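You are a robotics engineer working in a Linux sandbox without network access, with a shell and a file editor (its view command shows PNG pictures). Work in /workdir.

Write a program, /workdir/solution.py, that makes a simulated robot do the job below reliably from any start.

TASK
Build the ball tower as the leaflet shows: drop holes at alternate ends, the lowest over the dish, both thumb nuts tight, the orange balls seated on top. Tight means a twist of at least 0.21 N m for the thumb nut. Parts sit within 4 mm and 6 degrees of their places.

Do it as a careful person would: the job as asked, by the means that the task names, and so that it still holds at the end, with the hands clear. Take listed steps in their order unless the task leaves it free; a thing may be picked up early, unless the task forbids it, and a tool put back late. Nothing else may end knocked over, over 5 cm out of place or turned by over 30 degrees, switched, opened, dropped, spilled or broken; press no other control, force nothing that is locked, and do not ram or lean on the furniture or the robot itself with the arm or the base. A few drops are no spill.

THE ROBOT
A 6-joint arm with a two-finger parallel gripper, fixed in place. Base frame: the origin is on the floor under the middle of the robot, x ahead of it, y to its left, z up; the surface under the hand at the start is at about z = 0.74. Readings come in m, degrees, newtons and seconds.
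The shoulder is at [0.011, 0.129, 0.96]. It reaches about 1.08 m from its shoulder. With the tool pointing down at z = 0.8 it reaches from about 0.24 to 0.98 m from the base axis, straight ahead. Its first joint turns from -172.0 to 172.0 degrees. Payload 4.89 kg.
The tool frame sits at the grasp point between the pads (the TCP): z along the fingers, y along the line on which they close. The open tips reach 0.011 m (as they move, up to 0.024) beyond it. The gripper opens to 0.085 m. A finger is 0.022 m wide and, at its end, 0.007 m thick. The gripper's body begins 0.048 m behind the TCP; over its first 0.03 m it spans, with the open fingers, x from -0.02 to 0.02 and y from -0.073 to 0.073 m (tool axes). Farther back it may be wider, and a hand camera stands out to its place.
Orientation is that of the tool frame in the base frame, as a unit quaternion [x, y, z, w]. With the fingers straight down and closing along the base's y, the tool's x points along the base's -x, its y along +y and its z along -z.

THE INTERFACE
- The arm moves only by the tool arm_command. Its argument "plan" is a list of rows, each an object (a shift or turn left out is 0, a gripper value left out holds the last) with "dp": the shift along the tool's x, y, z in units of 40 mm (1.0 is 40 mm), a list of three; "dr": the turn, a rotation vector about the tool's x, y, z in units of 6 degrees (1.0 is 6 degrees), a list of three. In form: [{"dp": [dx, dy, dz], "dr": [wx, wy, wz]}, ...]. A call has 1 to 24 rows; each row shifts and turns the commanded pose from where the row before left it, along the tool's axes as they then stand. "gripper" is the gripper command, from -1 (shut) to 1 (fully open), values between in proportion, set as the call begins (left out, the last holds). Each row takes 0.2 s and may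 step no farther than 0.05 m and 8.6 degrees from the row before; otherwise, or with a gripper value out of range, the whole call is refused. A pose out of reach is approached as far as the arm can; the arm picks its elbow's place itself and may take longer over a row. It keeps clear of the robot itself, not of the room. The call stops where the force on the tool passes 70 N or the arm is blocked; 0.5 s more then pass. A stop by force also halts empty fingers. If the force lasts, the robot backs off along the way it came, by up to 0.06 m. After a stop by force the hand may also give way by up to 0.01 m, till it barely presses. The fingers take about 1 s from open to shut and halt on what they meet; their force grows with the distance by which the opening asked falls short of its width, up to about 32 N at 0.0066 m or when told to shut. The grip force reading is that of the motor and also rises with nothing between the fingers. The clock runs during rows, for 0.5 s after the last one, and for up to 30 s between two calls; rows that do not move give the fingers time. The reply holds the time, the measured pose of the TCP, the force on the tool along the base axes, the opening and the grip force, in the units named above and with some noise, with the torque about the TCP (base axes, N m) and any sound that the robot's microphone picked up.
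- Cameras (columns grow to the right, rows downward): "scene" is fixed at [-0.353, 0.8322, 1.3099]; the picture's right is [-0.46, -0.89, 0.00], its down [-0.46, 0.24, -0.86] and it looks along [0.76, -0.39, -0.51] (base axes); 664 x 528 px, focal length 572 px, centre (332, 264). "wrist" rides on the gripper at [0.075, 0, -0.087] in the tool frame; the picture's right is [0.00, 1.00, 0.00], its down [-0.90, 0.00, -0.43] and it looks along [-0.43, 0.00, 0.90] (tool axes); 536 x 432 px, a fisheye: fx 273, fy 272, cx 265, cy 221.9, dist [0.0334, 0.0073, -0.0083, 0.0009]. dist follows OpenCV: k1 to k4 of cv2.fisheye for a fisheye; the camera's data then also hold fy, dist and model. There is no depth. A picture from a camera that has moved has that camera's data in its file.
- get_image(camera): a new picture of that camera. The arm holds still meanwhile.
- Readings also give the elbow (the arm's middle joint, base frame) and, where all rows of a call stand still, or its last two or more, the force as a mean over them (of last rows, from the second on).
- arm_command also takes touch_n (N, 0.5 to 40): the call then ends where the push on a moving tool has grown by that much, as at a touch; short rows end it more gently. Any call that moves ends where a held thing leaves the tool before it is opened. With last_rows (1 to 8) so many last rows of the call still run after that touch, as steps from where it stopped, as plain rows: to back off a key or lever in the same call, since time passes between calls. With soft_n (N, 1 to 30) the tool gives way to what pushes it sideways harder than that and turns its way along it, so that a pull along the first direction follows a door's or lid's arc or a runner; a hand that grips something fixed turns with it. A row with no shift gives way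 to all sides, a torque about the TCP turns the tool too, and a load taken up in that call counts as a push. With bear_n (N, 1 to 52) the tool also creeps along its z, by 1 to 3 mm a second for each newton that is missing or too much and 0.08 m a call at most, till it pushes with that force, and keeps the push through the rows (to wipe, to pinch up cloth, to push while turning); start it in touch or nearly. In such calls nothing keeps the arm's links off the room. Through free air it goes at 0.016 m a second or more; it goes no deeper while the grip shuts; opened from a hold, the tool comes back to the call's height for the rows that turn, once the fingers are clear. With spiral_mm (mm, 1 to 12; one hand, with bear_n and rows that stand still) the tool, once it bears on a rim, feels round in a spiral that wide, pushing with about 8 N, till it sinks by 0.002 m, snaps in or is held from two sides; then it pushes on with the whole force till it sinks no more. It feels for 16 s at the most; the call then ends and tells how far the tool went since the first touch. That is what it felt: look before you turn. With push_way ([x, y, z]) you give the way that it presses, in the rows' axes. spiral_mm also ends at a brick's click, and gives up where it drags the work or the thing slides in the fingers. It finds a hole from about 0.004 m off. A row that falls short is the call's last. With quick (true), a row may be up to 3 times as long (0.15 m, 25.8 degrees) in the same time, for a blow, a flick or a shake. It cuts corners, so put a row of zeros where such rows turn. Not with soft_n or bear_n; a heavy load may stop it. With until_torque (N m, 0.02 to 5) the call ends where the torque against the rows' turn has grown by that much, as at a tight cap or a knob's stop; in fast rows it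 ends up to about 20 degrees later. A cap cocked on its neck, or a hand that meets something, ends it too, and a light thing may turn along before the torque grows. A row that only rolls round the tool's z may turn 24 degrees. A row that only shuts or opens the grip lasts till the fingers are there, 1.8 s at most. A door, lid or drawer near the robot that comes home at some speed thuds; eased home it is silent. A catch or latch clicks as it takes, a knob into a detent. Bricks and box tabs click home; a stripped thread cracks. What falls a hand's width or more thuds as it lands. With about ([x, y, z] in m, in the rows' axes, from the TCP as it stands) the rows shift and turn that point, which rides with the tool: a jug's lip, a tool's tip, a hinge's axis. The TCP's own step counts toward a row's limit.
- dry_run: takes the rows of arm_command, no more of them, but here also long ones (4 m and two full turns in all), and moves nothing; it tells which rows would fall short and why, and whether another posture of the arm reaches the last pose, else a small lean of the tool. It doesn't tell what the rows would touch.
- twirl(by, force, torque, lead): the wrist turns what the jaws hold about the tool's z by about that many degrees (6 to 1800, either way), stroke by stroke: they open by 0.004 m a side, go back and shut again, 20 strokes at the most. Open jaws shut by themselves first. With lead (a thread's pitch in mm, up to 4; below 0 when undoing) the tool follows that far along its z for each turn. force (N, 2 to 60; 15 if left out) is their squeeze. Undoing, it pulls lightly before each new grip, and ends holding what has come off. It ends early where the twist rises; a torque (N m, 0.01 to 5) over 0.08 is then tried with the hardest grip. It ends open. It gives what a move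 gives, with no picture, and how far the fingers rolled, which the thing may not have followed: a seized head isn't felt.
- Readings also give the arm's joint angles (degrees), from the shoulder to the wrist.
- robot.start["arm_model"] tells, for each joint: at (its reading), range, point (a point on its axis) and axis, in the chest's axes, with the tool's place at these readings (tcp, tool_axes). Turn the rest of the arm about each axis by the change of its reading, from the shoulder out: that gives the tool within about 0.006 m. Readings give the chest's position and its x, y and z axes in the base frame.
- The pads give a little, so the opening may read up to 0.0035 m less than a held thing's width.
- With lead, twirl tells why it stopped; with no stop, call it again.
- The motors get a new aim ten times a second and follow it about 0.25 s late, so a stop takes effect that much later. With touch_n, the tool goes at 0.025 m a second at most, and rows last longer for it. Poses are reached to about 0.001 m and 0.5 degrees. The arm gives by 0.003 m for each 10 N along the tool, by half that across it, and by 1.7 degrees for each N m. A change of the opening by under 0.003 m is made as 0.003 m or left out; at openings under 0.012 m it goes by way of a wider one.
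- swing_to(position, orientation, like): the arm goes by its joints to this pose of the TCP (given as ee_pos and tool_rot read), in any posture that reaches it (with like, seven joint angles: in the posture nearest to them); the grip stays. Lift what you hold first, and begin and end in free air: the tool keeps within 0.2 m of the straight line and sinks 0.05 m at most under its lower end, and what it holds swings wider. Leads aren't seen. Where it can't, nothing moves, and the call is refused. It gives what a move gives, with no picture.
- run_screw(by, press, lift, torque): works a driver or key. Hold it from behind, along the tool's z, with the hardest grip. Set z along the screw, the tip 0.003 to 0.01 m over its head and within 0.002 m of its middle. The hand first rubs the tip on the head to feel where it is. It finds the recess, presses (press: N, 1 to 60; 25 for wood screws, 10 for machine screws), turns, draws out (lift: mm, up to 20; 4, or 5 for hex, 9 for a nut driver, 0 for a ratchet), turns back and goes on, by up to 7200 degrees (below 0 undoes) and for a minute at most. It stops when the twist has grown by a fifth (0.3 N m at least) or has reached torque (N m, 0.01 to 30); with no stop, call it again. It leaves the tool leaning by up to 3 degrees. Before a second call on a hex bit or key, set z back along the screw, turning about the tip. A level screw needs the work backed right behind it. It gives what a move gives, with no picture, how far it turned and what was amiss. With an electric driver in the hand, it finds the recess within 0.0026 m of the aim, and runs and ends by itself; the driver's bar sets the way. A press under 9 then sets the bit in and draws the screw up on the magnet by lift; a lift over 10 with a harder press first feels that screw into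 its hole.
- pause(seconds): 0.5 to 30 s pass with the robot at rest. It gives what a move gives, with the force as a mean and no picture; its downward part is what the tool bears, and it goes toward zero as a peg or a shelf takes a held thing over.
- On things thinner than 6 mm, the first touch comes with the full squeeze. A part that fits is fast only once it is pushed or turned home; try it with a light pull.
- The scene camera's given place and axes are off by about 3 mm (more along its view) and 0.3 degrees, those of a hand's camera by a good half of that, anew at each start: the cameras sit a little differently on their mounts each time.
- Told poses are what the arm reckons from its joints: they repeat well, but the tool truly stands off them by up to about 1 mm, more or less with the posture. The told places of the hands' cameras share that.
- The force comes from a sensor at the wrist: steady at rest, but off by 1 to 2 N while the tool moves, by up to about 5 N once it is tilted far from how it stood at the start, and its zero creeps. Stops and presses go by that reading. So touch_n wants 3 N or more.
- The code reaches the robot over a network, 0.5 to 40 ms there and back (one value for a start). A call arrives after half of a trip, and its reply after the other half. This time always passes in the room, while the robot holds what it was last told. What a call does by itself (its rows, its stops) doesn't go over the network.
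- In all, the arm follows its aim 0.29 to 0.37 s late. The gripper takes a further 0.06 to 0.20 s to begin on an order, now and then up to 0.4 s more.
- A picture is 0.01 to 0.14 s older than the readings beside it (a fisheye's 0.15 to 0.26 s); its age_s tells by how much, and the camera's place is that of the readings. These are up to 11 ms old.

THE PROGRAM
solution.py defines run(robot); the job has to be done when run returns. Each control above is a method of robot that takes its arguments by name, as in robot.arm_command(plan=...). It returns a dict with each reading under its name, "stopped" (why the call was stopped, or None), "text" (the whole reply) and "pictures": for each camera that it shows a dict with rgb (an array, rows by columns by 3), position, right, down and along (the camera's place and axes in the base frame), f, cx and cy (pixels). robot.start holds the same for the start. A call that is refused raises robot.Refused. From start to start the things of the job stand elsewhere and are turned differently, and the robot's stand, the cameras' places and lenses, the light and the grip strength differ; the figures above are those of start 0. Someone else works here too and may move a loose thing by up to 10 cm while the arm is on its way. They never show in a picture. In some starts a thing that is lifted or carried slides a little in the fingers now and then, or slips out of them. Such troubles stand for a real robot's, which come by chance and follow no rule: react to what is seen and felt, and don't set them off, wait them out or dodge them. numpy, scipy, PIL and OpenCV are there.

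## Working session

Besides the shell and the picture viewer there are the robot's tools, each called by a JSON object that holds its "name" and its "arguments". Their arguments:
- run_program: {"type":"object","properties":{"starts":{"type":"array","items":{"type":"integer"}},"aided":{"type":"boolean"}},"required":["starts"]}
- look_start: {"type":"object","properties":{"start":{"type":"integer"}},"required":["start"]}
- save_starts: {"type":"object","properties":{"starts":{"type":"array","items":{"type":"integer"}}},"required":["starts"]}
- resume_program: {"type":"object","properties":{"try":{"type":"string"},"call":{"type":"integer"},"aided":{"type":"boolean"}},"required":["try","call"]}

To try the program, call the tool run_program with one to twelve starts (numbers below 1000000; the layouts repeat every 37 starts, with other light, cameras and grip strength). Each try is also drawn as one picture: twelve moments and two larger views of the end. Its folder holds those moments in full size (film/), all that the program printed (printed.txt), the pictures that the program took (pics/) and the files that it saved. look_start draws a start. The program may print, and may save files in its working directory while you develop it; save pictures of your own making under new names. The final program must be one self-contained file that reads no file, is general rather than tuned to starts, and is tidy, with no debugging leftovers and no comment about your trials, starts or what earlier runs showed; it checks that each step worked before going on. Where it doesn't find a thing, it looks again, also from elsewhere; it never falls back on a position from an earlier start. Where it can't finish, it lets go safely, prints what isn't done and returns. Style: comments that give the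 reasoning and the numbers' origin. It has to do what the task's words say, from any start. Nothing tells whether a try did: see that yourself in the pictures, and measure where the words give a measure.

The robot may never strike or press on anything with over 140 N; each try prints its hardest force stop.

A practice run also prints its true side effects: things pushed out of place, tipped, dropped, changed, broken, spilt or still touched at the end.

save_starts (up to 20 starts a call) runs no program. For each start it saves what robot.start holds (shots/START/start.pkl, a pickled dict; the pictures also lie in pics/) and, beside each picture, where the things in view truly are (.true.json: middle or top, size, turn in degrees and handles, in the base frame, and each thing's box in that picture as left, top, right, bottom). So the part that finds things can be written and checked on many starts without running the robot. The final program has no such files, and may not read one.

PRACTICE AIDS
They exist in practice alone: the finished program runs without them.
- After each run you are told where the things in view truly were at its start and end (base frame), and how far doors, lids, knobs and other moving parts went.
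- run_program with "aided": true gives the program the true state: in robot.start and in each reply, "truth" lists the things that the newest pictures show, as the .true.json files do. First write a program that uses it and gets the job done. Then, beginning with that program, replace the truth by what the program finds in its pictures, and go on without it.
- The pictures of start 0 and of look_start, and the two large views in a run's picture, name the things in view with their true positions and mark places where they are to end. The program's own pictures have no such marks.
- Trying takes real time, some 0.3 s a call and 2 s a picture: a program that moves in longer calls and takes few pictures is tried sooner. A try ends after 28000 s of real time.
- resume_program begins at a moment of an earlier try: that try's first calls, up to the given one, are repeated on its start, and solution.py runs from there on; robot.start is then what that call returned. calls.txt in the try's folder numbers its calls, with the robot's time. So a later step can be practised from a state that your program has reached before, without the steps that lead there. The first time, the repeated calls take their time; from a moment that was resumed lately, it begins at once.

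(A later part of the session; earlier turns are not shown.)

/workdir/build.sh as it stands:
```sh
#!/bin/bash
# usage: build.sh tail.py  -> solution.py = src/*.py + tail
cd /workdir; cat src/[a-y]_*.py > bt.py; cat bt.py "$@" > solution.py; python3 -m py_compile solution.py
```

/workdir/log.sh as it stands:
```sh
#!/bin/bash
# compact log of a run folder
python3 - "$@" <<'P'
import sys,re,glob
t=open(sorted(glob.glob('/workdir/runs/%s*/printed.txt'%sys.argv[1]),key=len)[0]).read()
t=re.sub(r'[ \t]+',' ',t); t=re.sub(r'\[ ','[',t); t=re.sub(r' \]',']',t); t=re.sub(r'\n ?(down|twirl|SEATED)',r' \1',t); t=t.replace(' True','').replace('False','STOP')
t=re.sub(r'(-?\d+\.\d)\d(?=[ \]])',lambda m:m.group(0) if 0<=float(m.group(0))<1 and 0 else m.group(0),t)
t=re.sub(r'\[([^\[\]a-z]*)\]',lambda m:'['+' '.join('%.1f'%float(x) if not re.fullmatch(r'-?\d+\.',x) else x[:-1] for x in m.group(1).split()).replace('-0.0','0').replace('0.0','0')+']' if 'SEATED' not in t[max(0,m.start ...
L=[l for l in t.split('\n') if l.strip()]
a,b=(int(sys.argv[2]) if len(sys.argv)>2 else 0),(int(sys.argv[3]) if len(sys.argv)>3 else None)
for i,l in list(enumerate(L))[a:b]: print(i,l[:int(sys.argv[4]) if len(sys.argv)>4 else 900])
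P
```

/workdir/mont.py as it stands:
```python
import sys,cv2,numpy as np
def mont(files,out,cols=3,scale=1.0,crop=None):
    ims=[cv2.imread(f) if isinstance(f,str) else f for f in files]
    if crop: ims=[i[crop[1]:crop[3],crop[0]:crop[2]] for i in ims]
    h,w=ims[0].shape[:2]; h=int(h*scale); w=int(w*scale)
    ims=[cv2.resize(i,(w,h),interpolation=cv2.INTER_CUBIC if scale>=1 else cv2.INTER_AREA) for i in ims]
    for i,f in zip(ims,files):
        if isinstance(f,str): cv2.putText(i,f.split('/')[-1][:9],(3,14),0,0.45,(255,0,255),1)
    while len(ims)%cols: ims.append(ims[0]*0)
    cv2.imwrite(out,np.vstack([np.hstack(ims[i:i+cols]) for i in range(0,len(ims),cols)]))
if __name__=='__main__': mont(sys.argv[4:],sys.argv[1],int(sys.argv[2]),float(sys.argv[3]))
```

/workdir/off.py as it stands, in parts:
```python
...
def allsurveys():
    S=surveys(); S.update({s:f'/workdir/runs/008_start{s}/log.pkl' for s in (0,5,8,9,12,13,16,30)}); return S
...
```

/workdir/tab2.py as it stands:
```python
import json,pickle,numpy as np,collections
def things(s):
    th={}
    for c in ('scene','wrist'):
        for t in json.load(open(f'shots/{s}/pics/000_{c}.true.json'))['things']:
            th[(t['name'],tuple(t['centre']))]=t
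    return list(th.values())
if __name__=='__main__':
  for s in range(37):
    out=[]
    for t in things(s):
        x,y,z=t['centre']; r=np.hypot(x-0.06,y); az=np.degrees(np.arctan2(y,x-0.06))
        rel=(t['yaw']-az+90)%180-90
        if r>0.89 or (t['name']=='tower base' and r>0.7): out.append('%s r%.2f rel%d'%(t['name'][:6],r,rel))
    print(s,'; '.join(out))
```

```bash
cd /workdir && python3 -c "
from off import *
print(sorted(allsurveys(),key=lambda s:s%37))"; cat t/dev.py t/e9.py
```

```text
[0, 38, 39, 40, 41, 5, 43, 44, 8, 9, 47, 84, 48, 12, 13, 51, 52, 16, 54, 55, 56, 57, 58, 59, 60, 61, 62, 63, 64, 65, 66, 30, 68, 69, 70, 71, 72, 73]

import pickle,glob,time,os
np.set_printoptions(legacy='1.25',precision=2,suppress=True,linewidth=200)
def loaded(robot,cls=Worker):
    """dev only: a worker with the saved survey of this start"""
    s=int(os.getcwd().split('start')[1].split('_')[0]); f=sorted(glob.glob('/workdir/runs/0[014][812]_start%d/log.pkl'%s))[-1]
    w=cls(robot); m,L=pickle.load(open(f.replace('log.pkl','found.pkl'),'rb')); L0=pickle.load(open(f,'rb'))[0]; w.mount=Mount(*L0[0][1:4]); w.mount.set(m)
    F=[Part(k,o,fr,n) for k,o,fr,n,_ in L]; w.bench.base=Tower([p for p in F if p.kind=='base'][0]); w.bench.things=[p for p in F if p.kind!='base']
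    V=[View(pic,p,gap,w.mount) for tag,pic,p,Fr,gap in L0 if tag in 'sb']; w.bench.note_clutter(V)
    w.arm.line([*w.arm.p[:2], TRAVEL]); return logged(w)
def dump(p): return p and (p.kind,p.origin,p.frame,p.name)
def state(w):
    b=w.bench; return dict(held=dump(w.held),base=dump(b.base),built=b.base and len(b.base.built),things=[dump(p) for p in b.things],mount=(w.mount.error,w.mount.told_place,w.mount.told_axes),
        grip=w.grip and dict(w.grip.__dict__,held=dump(w.grip.held),part=None),calls=w.robot.n,truth=w.robot.truth)
class Counted:
    def __init__(s,r): s.r=r; s.n=0; s.truth=None; s.start=r.start; s.Refused=r.Refused
    def __getattr__(s,k):
        f=getattr(s.r,k)
        def g(**a):
            r=f(**a); s.n+=1; s.truth=r.get('truth')
            for l in r['text'].split('\n'):
                if l.startswith(('heard','the ')) and not (l=='heard: thud' and 'gripper' in a and a['gripper']>-.5): print('[%s]'%l[:50],end=' ')
            return r
        return g
def logged(w):
    w.nv=0; look=w.look; w.robot=w.arm.robot=Counted(w.robot)
    def lk(*a,**k):
        v=look(*a,**k); d=dict(v.data); d['rgb']=cv2.imencode('.png',d['rgb'])[1]
        pickle.dump((d,v.tcp,v.frame,w.arm.gap,state(w)),open('view%03d.pkl'%w.nv,'wb')); w.nv+=1
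        if w.bench.map is not None and not os.path.exists('map.pkl'):
            b=w.bench; pickle.dump((b.map.corner,b.map.cell,b.map.height,np.float32(b.room_map),b.table_spots),open('map.pkl','wb'))
        return v
    w.look=lk; return w
def restore(w,folder,i):
    """dev only: the worker's knowledge as it was at picture i of a run"""
    st=pickle.load(open(folder+'/view%03d.pkl'%i,'rb'))[4]; b=w.bench; P=lambda d: d and Part(*d)
    w.mount.told_place,w.mount.told_axes=st['mount'][1:]; w.mount.set(st['mount'][0])
    b.base=Tower(P(st['base'])); b.base.built=leaflet_places()[:st['built']]; b.things=[P(d) for d in st['things']]; w.held=P(st['held'])
    if st['grip']: w.grip=Grip.__new__(Grip); w.grip.__dict__.update(st['grip']); w.grip.held=P(w.grip.held)
    b.map=TopView.__new__(TopView); b.map.supports=(); b.map.corner,b.map.cell,b.map.height,b.room_map,b.table_spots=pickle.load(open(folder+'/map.pkl','rb')); return w
def say(w,*a,end='\n'):
    print(*[round(float(x),2) if isinstance(x,float) else x for x in a],end=end if end!='\n' else ' | t%.0f c%d v%d\n'%(w.arm.reply['time_s'],w.robot.n,w.nv-1))
class Again:
    """dev only: a robot whose start has the arm model also after a resume"""
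    def __init__(s,robot):
        n=int(os.getcwd().split('start')[1].split('_')[0]); s.r=robot; s0=pickle.load(open('/workdir/shots/%d/start.pkl'%(n%37),'rb'))
        s.start={**s0,**robot.start,'pictures':s0['pictures']}
    def __getattr__(s,k): return getattr(s.r,k)

def run(robot):
    w=logged(Builder(robot)); t0=time.process_time()
    try:
        w.survey(); say(w,'survey',w.mount.error*[1e3,1e3,1e3,1,1,1],' '.join('%s%s%d'%(p.name[:3],'L'*int(p.lying),100*p.match) for p in w.bench.things))
        w.build(); res='DONE'
    except Failed as e:
        res='FAILED %s'%e; say(w,res); w.look()
    w.withdraw()
    print(' '*3000); print(res,'cpu %.0f'%(time.process_time()-t0))
```

```bash
cd /workdir && ( (time timeout 550 python3 mock.py 59 64) > /tmp/m1.txt 2>&1 & (time timeout 550 python3 mock.py 60 71) > /tmp/m2.txt 2>&1; wait); tail -8 /tmp/m1.txt /tmp/m2.txt | cut -c1-600; ./build.sh t/dev.py t/e9.py
```

```text
tail: option used in invalid context -- 8
```

```bash
cd /workdir && cat /tmp/m1.txt /tmp/m2.txt | cut -c1-600; wc -l solution.py
```

```text
59 L22 ok 1098s cpu20 low 20 mean 208 rest 120 max 192 yell(-10,9W) down nut(45,0) down
64 L27 ok 1109s cpu24 low 15 mean 340 rest 126 max 237 yell(-10,9) down blue(-32,0) bar(38,-15) down

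real	0m51.624s
user	0m49.011s
sys	0m0.621s
60 L23 ok 1148s cpu24 low 19 mean 194 rest 138 max 241 yell(0,9W) down bar(24,36W) down funn(-48,0)
71 L34 ok 1111s cpu19 low 15 mean 221 rest 142 max 247 blue(-8,33W) down bar(40,0) down

real	0m52.377s
user	0m49.981s
sys	0m0.394s
2215 solution.py
```

{"name": "run_program", "arguments": {"starts": [96,97,100,101,102,104,108,78], "aided": true}}

```text
start 96: the program ran to its end; ended at 1424 s after 522 calls; force stops 0; side effects: none; picture: runs/051_start96/film.png
truly, at the start (base frame, m): tower base middle [0.543, 0.441, 0.851], turned 57.0 degrees; catch dish middle [0.316, 0.82, 0.748], turned -128.0 degrees; metal spacer middle [0.274, 0.76, 0.752], turned 95.0 degrees; metal spacer middle [0.426, 0.7, 0.76], turned -173.0 degrees; red tower ramp middle [0.726, 0.295, 0.747], turned -39.0 degrees; metal spacer middle [0.401, 0.615, 0.76], turned -10.0 degrees; metal spacer middle [0.374, 0.861, 0.752], turned -47.0 degrees; yellow tower ramp middle [0.88, 0.563, 0.747], turned 155.0 degrees; metal spacer middle [0.607, 0.672, 0.752], turned -7.0 degrees; metal spacer middle [0.371, 0.468, 0.752], turned 24.0 degrees; green tower ramp middle [0.629, 0.116, 0.747], turned 132.0 degrees; metal spacer middle [0.29, 0.428, 0.752], turned 8.0 degrees; metal spacer middle [0.543, 0.678, 0.752], turned -14.0 degrees; blue tower ramp middle [0.828, 0.304, 0.747], turned 139.0 degrees; top bar middle [0.804, 0.497, 0.754], turned -43.0 degrees; orange ball middle [0.181, 0.548, 0.749], turned -81.0 degrees
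truly, at the end (base frame, m): tower base middle [0.542, 0.442, 0.851], turned 58.0 degrees; catch dish middle [0.578, 0.499, 0.769], turned 34.0 degrees; metal spacer middle [0.485, 0.35, 0.851], turned 47.0 degrees; metal spacer middle [0.601, 0.533, 0.812], turned 131.0 degrees; red tower ramp middle [0.543, 0.442, 0.792], turned 57.0 degrees; metal spacer middle [0.484, 0.351, 0.812], turned -54.0 degrees; metal spacer middle [0.6, 0.533, 0.89], turned -78.0 degrees; yellow tower ramp middle [0.542, 0.441, 0.831], turned -122.0 degrees; metal spacer middle [0.484, 0.35, 0.89], turned 46.0 degrees; metal spacer middle [0.6, 0.532, 0.773], turned 21.0 degrees; green tower ramp middle [0.542, 0.441, 0.87], turned 58.0 degrees; metal spacer middle [0.484, 0.351, 0.773], turned 9.0 degrees; metal spacer middle [0.6, 0.532, 0.851], turned -14.0 degrees; blue tower ramp middle [0.543, 0.442, 0.909], turned -123.0 degrees; top bar middle [0.543, 0.442, 0.931], turned 58.0 degrees; orange ball middle [0.51, 0.389, 0.951], turned -85.0 degrees
                                                                                                                                                                                                                                                                                                                                                                                                                                                                                                                                                                                                                                                                                                                                                                                                                                                                                                                                                                                                                                                                                                                                                                                                                                                                                                                                                                                              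                                                                                                                                                                                                                                                                                                                                                                                                                                                                                                                                                                                                                                                                                                                                                                                                                                                                                                                                                                                                                                                                                                                                                                                         
DONE cpu 76

start 97: the program ran to its end; ended at 2118 s after 943 calls; force stops 0; side effects: tower nut1 on the floor; picture: runs/051_start97/film.png
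truly, at the start (base frame, m): tower base middle [0.645, 0.453, 0.851], turned -47.0 degrees; catch dish middle [0.521, 0.835, 0.748], turned -52.0 degrees; metal spacer middle [0.636, 0.595, 0.752], turned 23.0 degrees; metal spacer middle [0.418, 0.508, 0.752], turned -128.0 degrees; red tower ramp middle [0.878, 0.295, 0.747], turned -57.0 degrees; metal spacer middle [0.403, 0.78, 0.752], turned 169.0 degrees; metal spacer middle [0.662, 0.314, 0.752], turned 114.0 degrees; yellow tower ramp middle [0.928, 0.387, 0.747], turned -46.0 degrees; metal spacer middle [0.311, 0.671, 0.752], turned 89.0 degrees; metal spacer middle [0.383, 0.544, 0.752], turned 26.0 degrees; green tower ramp middle [0.832, 0.196, 0.747], turned 137.0 degrees; metal spacer middle [0.754, 0.541, 0.752], turned 110.0 degrees; metal spacer middle [0.555, 0.33, 0.752], turned 146.0 degrees; blue tower ramp middle [0.772, 0.117, 0.747], turned -50.0 degrees; top bar middle [0.938, 0.515, 0.754], turned 142.0 degrees; orange ball middle [0.41, 0.64, 0.755], turned 136.0 degrees
truly, at the end (base frame, m): tower base middle [0.645, 0.453, 0.851], turned -47.0 degrees; catch dish middle [0.691, 0.403, 0.769], turned -83.0 degrees; metal spacer middle [0.571, 0.532, 0.851], turned 29.0 degrees; metal spacer middle [0.718, 0.374, 0.773], turned -136.0 degrees; red tower ramp middle [0.645, 0.453, 0.792], turned -47.0 degrees; metal spacer middle [0.718, 0.374, 0.812], turned 136.0 degrees; yellow tower ramp middle [0.646, 0.452, 0.831], turned 133.0 degrees; metal spacer middle [0.571, 0.531, 0.812], turned -4.0 degrees; green tower ramp middle [0.645, 0.453, 0.87], turned -47.0 degrees; metal spacer middle [0.571, 0.532, 0.89], turned -102.0 degrees; metal spacer middle [0.572, 0.531, 0.773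], turned 143.0 degrees; blue tower ramp middle [0.645, 0.452, 0.909], turned 133.0 degrees; top bar middle [0.645, 0.452, 0.931], turned -47.0 degrees; orange ball middle [0.41, 0.64, 0.755], turned 136.0 degrees; orange ball middle [0.445, 0.607, 0.755], turned 136.0 degrees; ball hopper middle [0.629, 0.712, 0.754], turned -43.0 degrees
                                                                                                                                                                                                                                                                                                                                                                                                                                                                                                                                                                                                                                                                                                                                                                                                                                                                                                                                                                                                                                                                                                                                                                                                                                                                                                                                                                                                                                                                                                                                                                                                                                                                                                                                                                                                                                                                                                                                                                                                                                                                                                                                          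                                                                                                                                                                                                                                                                                                                                                                                                                     
FAILED no nut is to be seen cpu 146

start 100: the program ran to its end; ended at 1361 s after 527 calls; force stops 0; side effects: none; picture: runs/051_start100/film.png
truly, at the start (base frame, m): tower base middle [0.571, 0.303, 0.851], turned -123.0 degrees; catch dish middle [0.478, 0.749, 0.748], turned 139.0 degrees; metal spacer middle [0.39, 0.693, 0.752], turned 90.0 degrees; metal spacer middle [0.574, 0.532, 0.748], turned -134.0 degrees; red tower ramp middle [0.809, 0.205, 0.747], turned -36.0 degrees; metal spacer middle [0.707, 0.437, 0.752], turned -82.0 degrees; metal spacer middle [0.671, 0.582, 0.752], turned 8.0 degrees; yellow tower ramp middle [0.983, 0.357, 0.747], turned -72.0 degrees; metal spacer middle [0.263, 0.574, 0.752], turned 138.0 degrees; metal spacer middle [0.664, 0.476, 0.752], turned -162.0 degrees; green tower ramp middle [0.728, 0.13, 0.747], turned -30.0 degrees; metal spacer middle [0.512, 0.384, 0.752], turned 114.0 degrees; metal spacer middle [0.793, 0.469, 0.752], turned 7.0 degrees; blue tower ramp middle [0.938, 0.231, 0.747], turned 137.0 degrees; top bar middle [0.833, 0.437, 0.754], turned -137.0 degrees; orange ball middle [0.371, 0.463, 0.749], turned 59.0 degrees
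truly, at the end (base frame, m): tower base middle [0.571, 0.303, 0.851], turned -123.0 degrees; catch dish middle [0.535, 0.246, 0.769], turned 136.0 degrees; metal spacer middle [0.63, 0.393, 0.812], turned 30.0 degrees; metal spacer middle [0.512, 0.212, 0.89], turned -144.0 degrees; red tower ramp middle [0.571, 0.303, 0.792], turned -123.0 degrees; metal spacer middle [0.63, 0.394, 0.851], turned -94.0 degrees; metal spacer middle [0.513, 0.213, 0.851], turned -67.0 degrees; yellow tower ramp middle [0.572, 0.303, 0.831], turned 57.0 degrees; metal spacer middle [0.512, 0.212, 0.773], turned 59.0 degrees; metal spacer middle [0.513, 0.212, 0.812], turned -116.0 degrees; green tower ramp middle [0.571, 0.303, 0.87], turned -123.0 degrees; metal spacer middle [0.631, 0.394, 0.773], turned 73.0 degrees; metal spacer middle [0.63, 0.393, 0.89], turned 58.0 degrees; blue tower ramp middle [0.572, 0.303, 0.909], turned 57.0 degrees; top bar middle [0.571, 0.303, 0.931], turned -123.0 degrees; orange ball middle [0.583, 0.321, 0.951], turned 71.0 degrees
                                                                                                                                                                                                                                                                                                                                                                                                                                                                                                                                                                                                                                                                                                                                                                                                                                                                                                                                                                                                                                                                                                                                                                                                                                                                                                                                                                                 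                                                                                                                                                                                                                                                                                                                                                                                                                                                                                                                                                                                                                                                                                                                                                                                                                                                                                                                                                                                                                                                                                                                                                                                                      
DONE cpu 57

start 101: the program ran to its end; ended at 1957 s after 837 calls; force stops 0; side effects: none; picture: runs/051_start101/film.png
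truly, at the start (base frame, m): tower base middle [0.696, 0.166, 0.851], turned -40.0 degrees; catch dish middle [0.488, 0.776, 0.748], turned -43.0 degrees; metal spacer middle [0.47, 0.541, 0.76], turned 14.0 degrees; metal spacer middle [0.431, 0.756, 0.752], turned -51.0 degrees; red tower ramp middle [0.886, 0.229, 0.747], turned -49.0 degrees; metal spacer middle [0.504, 0.275, 0.752], turned 115.0 degrees; metal spacer middle [0.55, 0.313, 0.752], turned 87.0 degrees; yellow tower ramp middle [1.032, 0.293, 0.747], turned -45.0 degrees; metal spacer middle [0.548, 0.765, 0.752], turned 130.0 degrees; metal spacer middle [0.656, 0.446, 0.752], turned 154.0 degrees; green tower ramp middle [0.845, 0.178, 0.747], turned 134.0 degrees; metal spacer middle [0.783, 0.539, 0.752], turned 22.0 degrees; metal spacer middle [0.629, 0.501, 0.752], turned -119.0 degrees; blue tower ramp middle [0.967, 0.253, 0.747], turned 140.0 degrees; top bar middle [0.972, 0.472, 0.754], turned -33.0 degrees; orange ball middle [0.287, 0.625, 0.749], turned 121.0 degrees
truly, at the end (base frame, m): tower base middle [0.695, 0.168, 0.851], turned -40.0 degrees; catch dish middle [0.746, 0.124, 0.769], turned 66.0 degrees; metal spacer middle [0.612, 0.238, 0.812], turned -39.0 degrees; metal spacer middle [0.777, 0.098, 0.851], turned 151.0 degrees; red tower ramp middle [0.694, 0.168, 0.792], turned -41.0 degrees; metal spacer middle [0.613, 0.238, 0.773], turned 140.0 degrees; metal spacer middle [0.776, 0.098, 0.773], turned 64.0 degrees; yellow tower ramp middle [0.695, 0.168, 0.831], turned 139.0 degrees; metal spacer middle [0.777, 0.098, 0.89], turned 67.0 degrees; metal spacer middle [0.778, 0.098, 0.812], turned 158.0 degrees; green tower ramp middle [0.695, 0.169, 0.87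], turned -41.0 degrees; metal spacer middle [0.613, 0.238, 0.89], turned -14.0 degrees; metal spacer middle [0.612, 0.238, 0.851], turned -143.0 degrees; blue tower ramp middle [0.695, 0.168, 0.909], turned 140.0 degrees; top bar middle [0.695, 0.168, 0.931], turned -40.0 degrees; orange ball middle [0.647, 0.208, 0.951], turned 20.0 degrees
                                                                                                                                                                                                                                                                                                                                                                                                                                                                                                                                                                                                                                                                                                                                                                                                                                                                                                                                                                                                                                                                                                                                                                                                                                                                                                                                                                                                                                                                                                                                                                                                                                                                                                                                                                                                                                                                                                                                                                                                                                                                                                                                       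                                                                                                                                                                                                                                                                                                                                                                                                                                                
DONE cpu 66

start 102: the program ran to its end; ended at 1417 s after 530 calls; force stops 0; side effects: none; picture: runs/051_start102/film.png
truly, at the start (base frame, m): tower base middle [0.446, 0.215, 0.851], turned -112.0 degrees; catch dish middle [0.355, 0.712, 0.748], turned -53.0 degrees; metal spacer middle [0.3, 0.685, 0.752], turned 141.0 degrees; metal spacer middle [0.357, 0.457, 0.76], turned -28.0 degrees; red tower ramp middle [0.686, 0.055, 0.747], turned -58.0 degrees; metal spacer middle [0.226, 0.562, 0.748], turned -104.0 degrees; metal spacer middle [0.638, 0.41, 0.752], turned 144.0 degrees; yellow tower ramp middle [0.964, 0.35, 0.747], turned 113.0 degrees; metal spacer middle [0.187, 0.616, 0.752], turned -111.0 degrees; metal spacer middle [0.603, 0.46, 0.752], turned 122.0 degrees; green tower ramp middle [0.865, 0.256, 0.747], turned -56.0 degrees; metal spacer middle [0.381, 0.654, 0.752], turned 12.0 degrees; metal spacer middle [0.533, 0.488, 0.752], turned -161.0 degrees; blue tower ramp middle [0.772, 0.11, 0.747], turned 130.0 degrees; top bar middle [0.82, 0.459, 0.754], turned 40.0 degrees; orange ball middle [0.345, 0.378, 0.749], turned 164.0 degrees
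truly, at the end (base frame, m): tower base middle [0.445, 0.215, 0.851], turned -113.0 degrees; catch dish middle [0.42, 0.152, 0.769], turned -119.0 degrees; metal spacer middle [0.404, 0.116, 0.851], turned 8.0 degrees; metal spacer middle [0.487, 0.315, 0.773], turned -42.0 degrees; red tower ramp middle [0.446, 0.216, 0.792], turned -113.0 degrees; metal spacer middle [0.403, 0.115, 0.89], turned 59.0 degrees; metal spacer middle [0.403, 0.116, 0.812], turned 99.0 degrees; yellow tower ramp middle [0.446, 0.215, 0.831], turned 67.0 degrees; metal spacer middle [0.404, 0.116, 0.773], turned -158.0 degrees; metal spacer middle [0.487, 0.315, 0.851], turned 116.0 degrees; green tower ramp middle [0.446, 0.215, 0.87], turned -113.0 degrees; metal spacer middle [0.487, 0.314, 0.89], turned -29.0 degrees; metal spacer middle [0.487, 0.314, 0.812], turned 168.0 degrees; blue tower ramp middle [0.446, 0.215, 0.909], turned 67.0 degrees; top bar middle [0.446, 0.215, 0.931], turned -113.0 degrees; orange ball middle [0.454, 0.236, 0.951], turned -159.0 degrees
                                                                                                                                                                                                                                                                                                                                                                                                                                                                                                                                                                                                                                                                                                                                                                                                                                                                                                                                                                                                                                                                                                                                                                                                                                                                                                                                                                             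                                                                                                                                                                                                                                                                                                                                                                                                                                                                                                                                                                                                                                                                                                                                                                                                                                                                                                                                                                                                                                                                                                                                                                                                          
DONE cpu 59

start 104: the program ran to its end; ended at 1387 s after 529 calls; force stops 0; side effects: none; picture: runs/051_start104/film.png
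truly, at the start (base frame, m): tower base middle [0.273, -0.494, 0.851], turned 82.0 degrees; catch dish middle [0.648, -0.473, 0.748], turned -28.0 degrees; metal spacer middle [0.699, -0.377, 0.752], turned 19.0 degrees; metal spacer middle [0.397, -0.647, 0.752], turned 62.0 degrees; red tower ramp middle [0.122, -0.804, 0.747], turned -140.0 degrees; metal spacer middle [0.267, -0.3, 0.752], turned -62.0 degrees; metal spacer middle [0.564, -0.449, 0.752], turned -121.0 degrees; yellow tower ramp middle [0.381, -0.971, 0.747], turned 38.0 degrees; metal spacer middle [0.339, -0.655, 0.752], turned -165.0 degrees; metal spacer middle [0.497, -0.519, 0.752], turned 44.0 degrees; green tower ramp middle [-0.07, -0.663, 0.747], turned 122.0 degrees; metal spacer middle [0.432, -0.676, 0.752], turned 53.0 degrees; metal spacer middle [0.791, -0.486, 0.752], turned 160.0 degrees; blue tower ramp middle [0.239, -0.773, 0.747], turned -135.0 degrees; top bar middle [0.304, -0.908, 0.754], turned 62.0 degrees; orange ball middle [0.653, -0.391, 0.749], turned 153.0 degrees
truly, at the end (base frame, m): tower base middle [0.273, -0.495, 0.851], turned 82.0 degrees; catch dish middle [0.282, -0.427, 0.769], turned -38.0 degrees; metal spacer middle [0.289, -0.388, 0.851], turned -73.0 degrees; red tower ramp middle [0.273, -0.495, 0.792], turned 82.0 degrees; metal spacer middle [0.289, -0.388, 0.773], turned 178.0 degrees; yellow tower ramp middle [0.273, -0.494, 0.831], turned -98.0 degrees; metal spacer middle [0.289, -0.388, 0.812], turned -173.0 degrees; green tower ramp middle [0.273, -0.495, 0.87], turned 82.0 degrees; metal spacer middle [0.289, -0.387, 0.89], turned 70.0 degrees; blue tower ramp middle [0.274, -0.494, 0.909], turned -98.0 degrees; top bar middle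 [0.273, -0.495, 0.93], turned 82.0 degrees; orange ball middle [0.264, -0.556, 0.951], turned 100.0 degrees; orange ball middle [0.27, -0.516, 0.951], turned -21.0 degrees; ball hopper middle [0.28, -0.445, 0.951], turned -117.0 degrees; thumb nut middle [0.257, -0.601, 0.951], turned -86.0 degrees; thumb nut middle [0.289, -0.388, 0.951], turned -165.0 degrees
                                                                                                                                                                                                                                                                                                                                                                                                                                                                                                                                                                                                                                                                                                                                                                                                                                                                                                                                                                                                                                                                                                                                                                                                                                                                                                                                                                                                                                                                                                                                                                                                                                                                                                                                                                                                                                                                                                                                                                                                                                                                                                                   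                                                                                                                                                                                                                                                                                                                                                                                                                                                                    
DONE cpu 52

start 108: the program ran to its end; ended at 300 s after 121 calls; force stops 0; side effects: none; picture: runs/051_start108/film.png
truly, at the start (base frame, m): tower base middle [0.59, 0.429, 0.851], turned -41.0 degrees; catch dish middle [0.445, 0.835, 0.748], turned -170.0 degrees; metal spacer middle [0.458, 0.521, 0.752], turned -172.0 degrees; metal spacer middle [0.412, 0.369, 0.752], turned 118.0 degrees; red tower ramp middle [0.798, 0.231, 0.747], turned -49.0 degrees; metal spacer middle [0.391, 0.433, 0.752], turned 166.0 degrees; metal spacer middle [0.605, 0.298, 0.752], turned 52.0 degrees; yellow tower ramp middle [0.848, 0.392, 0.747], turned -43.0 degrees; metal spacer middle [0.237, 0.739, 0.752], turned 142.0 degrees; metal spacer middle [0.484, 0.374, 0.752], turned 152.0 degrees; green tower ramp middle [0.659, 0.131, 0.747], turned -47.0 degrees; metal spacer middle [0.387, 0.602, 0.76], turned 155.0 degrees; metal spacer middle [0.352, 0.784, 0.752], turned 46.0 degrees; blue tower ramp middle [1.014, 0.458, 0.747], turned -63.0 degrees; top bar middle [0.995, 0.339, 0.754], turned 138.0 degrees; orange ball middle [0.261, 0.62, 0.749], turned -30.0 degrees
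truly, at the end (base frame, m): tower base middle [0.59, 0.429, 0.851], turned -41.0 degrees; catch dish middle [0.694, 0.513, 0.762], turned -61.0 degrees; metal spacer middle [0.458, 0.521, 0.752], turned -172.0 degrees; metal spacer middle [0.412, 0.369, 0.752], turned 118.0 degrees; red tower ramp middle [0.798, 0.231, 0.747], turned -49.0 degrees; metal spacer middle [0.391, 0.433, 0.752], turned 166.0 degrees; metal spacer middle [0.605, 0.298, 0.752], turned 52.0 degrees; yellow tower ramp middle [0.848, 0.392, 0.747], turned -43.0 degrees; metal spacer middle [0.237, 0.739, 0.752], turned 142.0 degrees; metal spacer middle [0.484, 0.374, 0.752], turned 152.0 degrees; green tower ramp middle [0.659, 0.131, 0.747], turned -47.0 degrees; metal spacer middle [0.387, 0.602, 0.76], turned 155.0 degrees; metal spacer middle [0.352, 0.784, 0.752], turned 46.0 degrees; blue tower ramp middle [1.014, 0.458, 0.747], turned -63.0 degrees; top bar middle [0.995, 0.339, 0.754], turned 138.0 degrees; orange ball middle [0.261, 0.62, 0.749], turned -30.0 degrees
                                                                                                                                                                                                                                                                                                                                                                                                                                                                                                                                                                                                                                                                                                                                                                                                                                                                                                                                                                                                                                                                                                                                                                                                                                                                                                                                                                              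                                                                                                                                                                                                                                                                                                                                                                                                                                                                                                                                                                                                                                                                                                                                                                                                                                                                                                                                                                                                                                                                                                                                                         
FAILED the dish lies where the hand cannot get at it cpu 49

start 78: the program ran to its end; ended at 1660 s after 637 calls; force stops 0; side effects: none; picture: runs/051_start78/film.png
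truly, at the start (base frame, m): tower base middle [0.577, 0.508, 0.851], turned -45.0 degrees; catch dish middle [0.428, 0.89, 0.748], turned -134.0 degrees; metal spacer middle [0.467, 0.487, 0.752], turned 156.0 degrees; metal spacer middle [0.253, 0.803, 0.752], turned -121.0 degrees; red tower ramp middle [0.805, 0.282, 0.747], turned -51.0 degrees; metal spacer middle [0.75, 0.594, 0.752], turned 33.0 degrees; metal spacer middle [0.272, 0.6, 0.752], turned 81.0 degrees; yellow tower ramp middle [0.867, 0.417, 0.747], turned -45.0 degrees; metal spacer middle [0.518, 0.663, 0.752], turned 2.0 degrees; metal spacer middle [0.399, 0.648, 0.76], turned -135.0 degrees; green tower ramp middle [0.605, 0.232, 0.747], turned 120.0 degrees; metal spacer middle [0.602, 0.76, 0.752], turned -88.0 degrees; metal spacer middle [0.199, 0.824, 0.752], turned 55.0 degrees; blue tower ramp middle [0.834, 0.345, 0.747], turned 134.0 degrees; top bar middle [0.964, 0.501, 0.754], turned -72.0 degrees; orange ball middle [0.381, 0.854, 0.749], turned -83.0 degrees
truly, at the end (base frame, m): tower base middle [0.577, 0.508, 0.851], turned -46.0 degrees; catch dish middle [0.625, 0.459, 0.769], turned -179.0 degrees; metal spacer middle [0.501, 0.586, 0.773], turned 169.0 degrees; metal spacer middle [0.652, 0.431, 0.812], turned -128.0 degrees; red tower ramp middle [0.576, 0.508, 0.792], turned -46.0 degrees; metal spacer middle [0.653, 0.431, 0.851], turned -55.0 degrees; metal spacer middle [0.653, 0.431, 0.89], turned 58.0 degrees; yellow tower ramp middle [0.577, 0.509, 0.831], turned 134.0 degrees; metal spacer middle [0.501, 0.585, 0.812], turned 25.0 degrees; green tower ramp middle [0.577, 0.508, 0.87], turned -46.0 degrees; metal spacer middle [0.501, 0.585, 0.89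], turned -72.0 degrees; metal spacer middle [0.502, 0.585, 0.851], turned 30.0 degrees; blue tower ramp middle [0.577, 0.507, 0.909], turned 134.0 degrees; top bar middle [0.577, 0.508, 0.931], turned -46.0 degrees; orange ball middle [0.533, 0.552, 0.951], turned 171.0 degrees; orange ball middle [0.561, 0.523, 0.951], turned 28.0 degrees
                                                                                                                                                                                                                                                                                                                                                                                                                                                                                                                                                                                                                                                                                                                                                                                                                                                                                                                                                                                                                                                                                                                                                                                                                                                                                                                                                                                                                                                                                                                                                                                                                                                                                                                                                                                                                                                                                                                                                                                                                                                                                                                                         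                                                                                                                                                                                                                                                                                                                                                                                                                                              
DONE cpu 61
```

```bash
cd /workdir; cat lg.sh; ./lg.sh 051_start108 6000; echo; echo ======; ./lg.sh 051_start97 9000
```

```text
#!/bin/bash
# only the eventful lines of a run
./log.sh $1 0 400 2000 | python3 -c "
import sys,re
n=int('${2:-420}')
for l in sys.stdin:
    big=[m for m in re.findall(r'held [\d.]+ \[([^\]]*)\]',l) if max(abs(float(x)) for x in m.split())>2.2]
    if re.search(r'MISHAP|FAILED|heard|missing|gone|level|put|\[the|on rod|base \[|DONE',l) or big:
        l=re.sub(r'held ([\d.]+) \[([^\]]*)\] \[([^\]]*)\]',lambda m:m.group(0) if max(abs(float(x)) for x in (m.group(2)+' '+m.group(3)).split())>2.2 else 'h'+m.group(1),l)
        l=re.sub(r' down [-\d.]+ \[[^\]]*\](?! STOP)','',l); l=re.sub(r'settle \d \[[^\]]*\] [-\d.]+','st',l); l=re.sub(r'array|ease \[[^\]]*\]','',l)
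        print(re.sub(' +',' ',l.rstrip())[:n])
"
2 MISHAP | t106 c46 v18
3 tower (0.7747777562104192, ([0.16, -0.13, 0.])) gone nut 0.19 | t143 c65 v25
4 missing nut 1 [(([270.74, 812.41, 754.]), 90, 0.5, 0), (([357.74, 868.04, 754.]), 90, 0.41, 0), (([311.43, 814.7 , 754.]), 90, 0.38, 0)] | t143 c65 v25
8 missing dish 1 [(([693.88, 513.27, 748.]), 180, 0.57, 266), (([350.18, 885.15, 748.]), 180, 0.46, 0), (([938.5 , 815.41, 763.5]), 90, 0.41, 2)] | t220 c92 v35
10 missing nut 1 [(([950.81, 373.07, 775.]), 180, 0.38, 35), (([270.74, 812.41, 754.]), 90, 0.5, 0), (([357.74, 868.04, 754.]), 90, 0.41, 0)] | t252 c103 v39
12 FAILED the dish lies where the hand cannot get at it | t287 c114 v43
13 FAILED the dish lies where the hand cannot get at it cpu 49

======
5 take red 0 [6 0] 0.82 [-0.9 0.3] gap 33.9 19.5 h0.76 low 240 89 h0.78 h0.79 sight 0.73 [0 -0.1] 0.75 st down 151.96 [0.3 -0.1 1.3] STOP held 0.76 [-0.1 -0.1 -0.2] [-0 -2.9 0.2] level [2.1 2.1 -0] -19.14 SEATED red 0.83/0.8 | t288 c134 v34
9 MISHAP | t385 c180 v43
10 tower (0.7218248817739729, ([0.03, 0.32, 0.])) missing ramp 1 [(([930.71, 386.64, 747.5]), 0, 0.84, 139)] | t419 c198 v50
12 take yellow 1 [0 9] 0.85 [0.2 -0.2] gap 35.2 21.9 h0.87 low 60 0 put 1.06 | t477 c220 v56
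13 take yellow 0 [-6 0] 0.88 [-0.2 0.1] gap 33.9 20.5 h0.85 low 215 185 h0.84 h0.9 sight 0.85 [0.6 -0.3] 0.0 st down 137.98 [-0.1 0.2 0.4] STOP h0.89 level [0.4 0.2 -0] 1.19 h0.9 level [0.1 0.6 -0] 1.14 h0.86 h0.86 sight 0.87 [-0.2 0.1] 0.0 st down 137.9 [0.5 -0.2 1.3] STOP h0.89 level [0.5 0 -0] 0.94 h0.89 level [-0.1 0.6 0] 0.98 h0.83 h0.88 sight 0.85 [0 -0.2] 0.0 st down 138.09 [0 -0.1 1.1] STOP h0.88 level [0.6 0 0] 1.16 h0.9 level [0.1 0.5 -0] 1.08 h0.85 h0.88 sight 0.87 [-0 0.1] 0.0 st SEATED yellow 0.75/0.4 | t645 c313 v73
14 take spacer 0 [0 0] 0.52 [-0.5 -0.3] gap 16.8 16.3 h0.78 low 202 130 [heard: thud] LOST at [0.6 0.5 1.1] Trying again, since the spacer is not in the fingers.
15 MISHAP | t670 c325 v75
16 tower (0.7000472414564791, ([-0.18, -0.06, 0.])) missing spacer 1 [] | t702 c342 v82
17 missing spacer 1 [] | t702 c342 v82
21 take green 0 [0 0] 0.78 [-0.6 0.2] gap 33.9 20.6 h0.78 low 213 237 h0.7 h0.73 sight 0.72 [-0.5 1.0] 0.81 st down 74.65 [0.2 -0.1 1.1] STOP held 0.74 [0.1 0 0] [0.1 -3.3 -0.1] level [-2.2 -2.4 0] -18.19 SEATED green 0.76/0.6 | t861 c415 v96
23 missing spacer 1 [(([976.61, 803.79, 752.]), 0, 0.53, 6), (([797.98, 981.07, 752.]), 0, 0.38, 8), (([41.55, 1006.21, 752.]), 0, 0.44, 3)] | t945 c461 v113
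27 missing spacer 1 [(([976.61, 803.79, 752.]), 0, 0.53, 6), (([797.98, 981.07, 752.]), 0, 0.38, 8), (([41.55, 1006.21, 752.]), 0, 0.44, 3)] | t1033 c496 v125
28 missing spacer 1 [(([377.84, 557.2 , 749.]), 90, 0.55, 225), (([924.57, 825.38, 752.]), 0, 0.35, 0)] | t1109 c551 v152
30 take spacer 90 [52 0] 1.0 [1.4 0] gap 16.3 18.8 held 0.48 [-0.9 -0.2 1.3] [-0 5.8 0] low 107 0 put 1.34 | t1164 c572 v158
32 take blue 0 [0 0] 0.84 [-0.5 0.2] gap 33.9 19.3 h0.77 low 113 232 [heard: thud] LOST at [0.7 0.2 1.1] Trying again, since the blue is not in the fingers.
33 MISHAP | t1235 c606 v164
34 tower (0.7647022033488708, ([-0.22, 0.33, 0.])) missing ramp 1 [(([697.82, 199.37, 747.5]), 180, 0.88, 208)] | t1270 c623 v171
37 take bar 0 [24 36] 0.87 [-1.4 0.6] gap 3.2 17.4 held 0.65 [-1.0 11.8 7.8] [-31.1 8.4 -16.7] low 359 150 put -5.48 | t1390 c672 v182
38 take bar 0 [0 0] 0.82 [0.3 -2.0] gap 35.5 19.2 h0.64 h0.65 h0.67 sight 0.79 [-0.4 0.4] 0.83 st down 43.62 [-0.2 0.1 -0.6] STOP h0.7 level [0 -0.4 0] -0.79 SEATED bar 0.68/0.4 | t1466 c710 v188
39 take nut 0 [20 0] 0.67 [-1.4 0.4] gap 27.2 19.3 h0.28 put -0.4 | t1500 c725 v190
42 MISHAP | t1721 c758 v196
43 [heard: thud] tower (0.7302824581107884, ([-0.61, -0.36, 0.])) missing nut 1 [(([348.93, 973.74, 754.]), 90, 0.55, 0), (([300.48, 1016.21, 754.]), 90, 0.53, 0), (([299.72, 930.27, 750.15]), 42, 0.52, 0)] | t1756 c777 v203
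47 missing nut 1 [(([348.93, 973.74, 754.]), 90, 0.55, 0), (([300.48, 1016.21, 754.]), 90, 0.53, 0), (([299.72, 930.27, 750.15]), 42, 0.52, 0)] | t1837 c808 v215
48 0.11/0.5 0.08/0.7 0.11/0.8 0.08/1.0 on rod 0.11 946.0 | t1837 c808 v215
49 missing nut 1 [(([345.63, 1141.79, 750.15]), 42, 0.56, 0), (([296.79, 1028.44, 754.]), 90, 0.52, 0), (([360.79, 829.74, 747.]), 180, 0.52, 0)] | t1883 c836 v228
52 missing nut 1 [(([345.63, 1141.79, 750.15]), 42, 0.56, 0), (([296.79, 1028.44, 754.]), 90, 0.52, 0), (([360.79, 829.74, 747.]), 180, 0.52, 0)] | t1950 c858 v236
53 missing nut 1 [(([307.42, 1007.43, 747.]), 0, 0.48, 0), (([260.76, 961.7 , 747.]), 0, 0.45, 0), (([103.25, 1107.78, 754.]), 90, 0.43, 0)] | t2028 c914 v263
56 missing nut 1 [(([307.42, 1007.43, 747.]), 0, 0.48, 0), (([260.76, 961.7 , 747.]), 0, 0.45, 0), (([103.25, 1107.78, 754.]), 90, 0.43, 0)] | t2095 c937 v271
57 FAILED no nut is to be seen | t2095 c937 v271
58 FAILED no nut is to be seen cpu 146
```

```bash
cd /workdir && cat log.sh; head -c 5000 runs/051_start108/printed.txt | sed 's/  */ /g' | cut -c1-700; echo; echo =====; ./log.sh 051_start97 38 43 1500; grep -n "" runs/051_start97/calls.txt | sed -n '722,762p' | cut -c1-160
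```

```text
#!/bin/bash
# compact log of a run folder
python3 - "$@" <<'P'
import sys,re,glob
t=open(sorted(glob.glob('/workdir/runs/%s*/printed.txt'%sys.argv[1]),key=len)[0]).read()
t=re.sub(r'[ \t]+',' ',t); t=re.sub(r'\[ ','[',t); t=re.sub(r' \]',']',t); t=re.sub(r'\n ?(down|twirl|SEATED)',r' \1',t); t=t.replace(' True','').replace('False','STOP')
t=re.sub(r'(-?\d+\.\d)\d(?=[ \]])',lambda m:m.group(0) if 0<=float(m.group(0))<1 and 0 else m.group(0),t)
t=re.sub(r'\[([^\[\]a-z]*)\]',lambda m:'['+' '.join('%.1f'%float(x) if not re.fullmatch(r'-?\d+\.',x) else x[:-1] for x in m.group(1).split()).replace('-0.0','0').replace('0.0','0')+']' if 'SEATED' not in t[max(0,m.start()-16):m.start()] and ',' not in m.group(1) else m.group(0),t)
L=[l for l in t.split('\n') if l.strip()]
a,b=(int(sys.argv[2]) if len(sys.argv)>2 else 0),(int(sys.argv[3]) if len(sys.argv)>3 else None)
for i,l in list(enumerate(L))[a:b]: print(i,l[:int(sys.argv[4]) if len(sys.argv)>4 else 900])
P
survey [ 0.48 0.89 -0.59 -0.18 0.06 0.07] lea93 boa94 red94 yel93 gre89 blu86 bar88 fun93 dis92 nut89 nut88 bal91 bal89 spa89 spa89 spa89 spa87 spa87 spa87 spa85 spa85 | t62 c35 v16
take dish 0 [12. 0.] 0.82 [1.12 0.27] gap 47.6 38.4 held 0.68 [ 0. 0.8 -0.02] [-0.01 -0.37 -0. ] low 450 125 LOST at [0.72 0.48 0.83] Trying again, since the dish is not in the fingers.
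MISHAP | t106 c46 v18
tower (0.7747777562104192, array([ 0.16, -0.13, 0. ])) gone nut 0.19 | t143 c65 v25
missing nut 1 [(array([270.74, 812.41, 754. ]), 90, 0.5, 0), (array([357.74, 868.04, 754. ]), 90, 0.41, 0), (array([311.43, 814.7 , 754. ]), 90, 0.38, 0)] | t143 c65 v25
inspect nut [270.74 812.41 754. ] 90 0.5 4 -> (array([274.39, 815.84, 754. ]), 90, 0.27) | t169 c74 v29
inspect nut [357.74 868.04 754. ] 90 0.41 3 -> (array([352.49, 874.55, 754. ]), 90, 0.18) | t196 c83 v32
inspect nut [311.43 814.7 754. ] 90 0.38 3 -> (array([308.84, 816.33, 754. ]), 90, 0.22) | t220 c92 v35
missing dish 1 [(array([693.88, 513.27, 748. ]), 180, 0.57, 266), (array([350.18, 885.15, 748. ]), 180, 0.46, 0), (array([938.5 , 815.41, 763.5 ]), 90, 0.41, 2)] | t220 c92 v35
inspect dish [693.88 513.27 748. ] 180 0.57 4 -> (array([693.43, 512.64, 757.4 ]), 168, 0.35) | t252 c103 v39
missing nut 1 [(array([950.81, 373.07, 775. ]), 180, 0.38, 35), (array([270.74, 812.41, 754. ]), 90, 0.5, 0), (array([357.74, 868.04, 754. ]), 90, 0.41, 0)] | t252 c103 v39
inspect nut [950.81 373.07 775. ] 180 0.38 4 -> (array([953.71, 373.6 , 778.15]), 42, 0.15) | t287 c114 v43
FAILED the dish lies where the hand cannot get at it | t287 c114 v43
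 
FAILED the dish lies where the hand cannot get at it cpu 49

=====
38 take bar 0 [0 0] 0.82 [0.3 -2.0] gap 35.5 19.2 held 0.64 [0.1 -0.1 -0.6] [0 0.1 0] held 0.65 [0 0 0] [-0.1 -0.1 0] held 0.67 [-0 0 0.1] [0 0 0] sight 0.79 [-0.4 0.4] 0.83 settle 7 [0.7 0.2] -0.23  down 43.62 [-0.2 0.1 -0.6] STOP held 0.7 [0 0 0] [0.1 -0.3 -0.1] level [0 -0.4 0] -0.79  down 46.27 [-0.2 0 -0.3]  down 29.47 [-0.1 -0.3 -0.1]  down -0.73 [-3.5 -0.7 3.1]  SEATED bar 0.68/0.4 | t1466 c710 v188
39 take nut 0 [20 0] 0.67 [-1.4 0.4] gap 27.2 19.3 held 0.28 [-0 -0.2 0] [0 0 0] put -0.4 | t1500 c725 v190
40 take nut 0 [0 0] 0.6 [1.0 0.3] gap 26.9 21.7 held 0.69 [0.3 -0.2 0] [-0.1 0.1 -0] held 0.64 [0 -0.1 0.1] [-0.1 -0.1 0] sight 0.86 [0.5 -0.1] 0.73 settle 1 [0.3 0.1] 0.0  down -0.25 [-0.3 -0.3 0.1] STOP  twirl 1060.0 4.02 None  twirl 900.0 1.12 None  twirl 201.0 0.82 the twist at the wrist rose to the torque asked for  SEATED nut 0.55/1.2 | t1701 c749 v194
41 take nut 0 [10 0] 0.56 [-0.5 0.3] gap 27.5 20.3 held 0.47 [-0.1 -0.2 0.5] [0 -0.1 0] low 362 163 LOST at [0.3 0.7 0.8] Trying again, since the nut is not in the fingers.
42 MISHAP | t1721 c758 v196
722:722 1494.8 s arm_command
723:723 1497.3 s arm_command
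724:724 1499.2 s arm_command
725:725 1500.3 s arm_command
726:726 1502.2 s arm_command
727:727 1504.5 s arm_command
728:728 1506.8 s arm_command
729:729 1506.8 s get_image
730:730 1510.1 s arm_command
731:731 1512.2 s arm_command
732:732 1514.7 s arm_command
733:733 1514.8 s get_image
734:734 1516.9 s arm_command
735:735 1518.8 s arm_command
736:736 1520.8 s arm_command
737:737 1520.9 s get_image
738:738 1522.7 s arm_command
739:739 1524.6 s arm_command
740:740 1526.4 s arm_command
741:741 1527.5 s arm_command
742:742 1529.2 s arm_command
743:743 1530.5 s arm_command
744:744 1597.4 s twirl
745:745 1661.6 s twirl
746:746 1697.9 s twirl
747:747 1699.4 s arm_command
748:748 1701.3 s arm_command
749:749 1701.3 s get_image
750:750 1703.6 s arm_command
751:751 1709.1 s arm_command
752:752 1709.2 s get_image
753:753 1712.5 s arm_command
754:754 1714.6 s arm_command
755:755 1716.9 s arm_command
756:756 1716.9 s get_image
757:757 1720.0 s arm_command
758:758 1721.1 s arm_command
759:759 1722.8 s arm_command
760:760 1724.3 s arm_command
761:761 1726.4 s arm_command
762:762 1729.9 s arm_command
```

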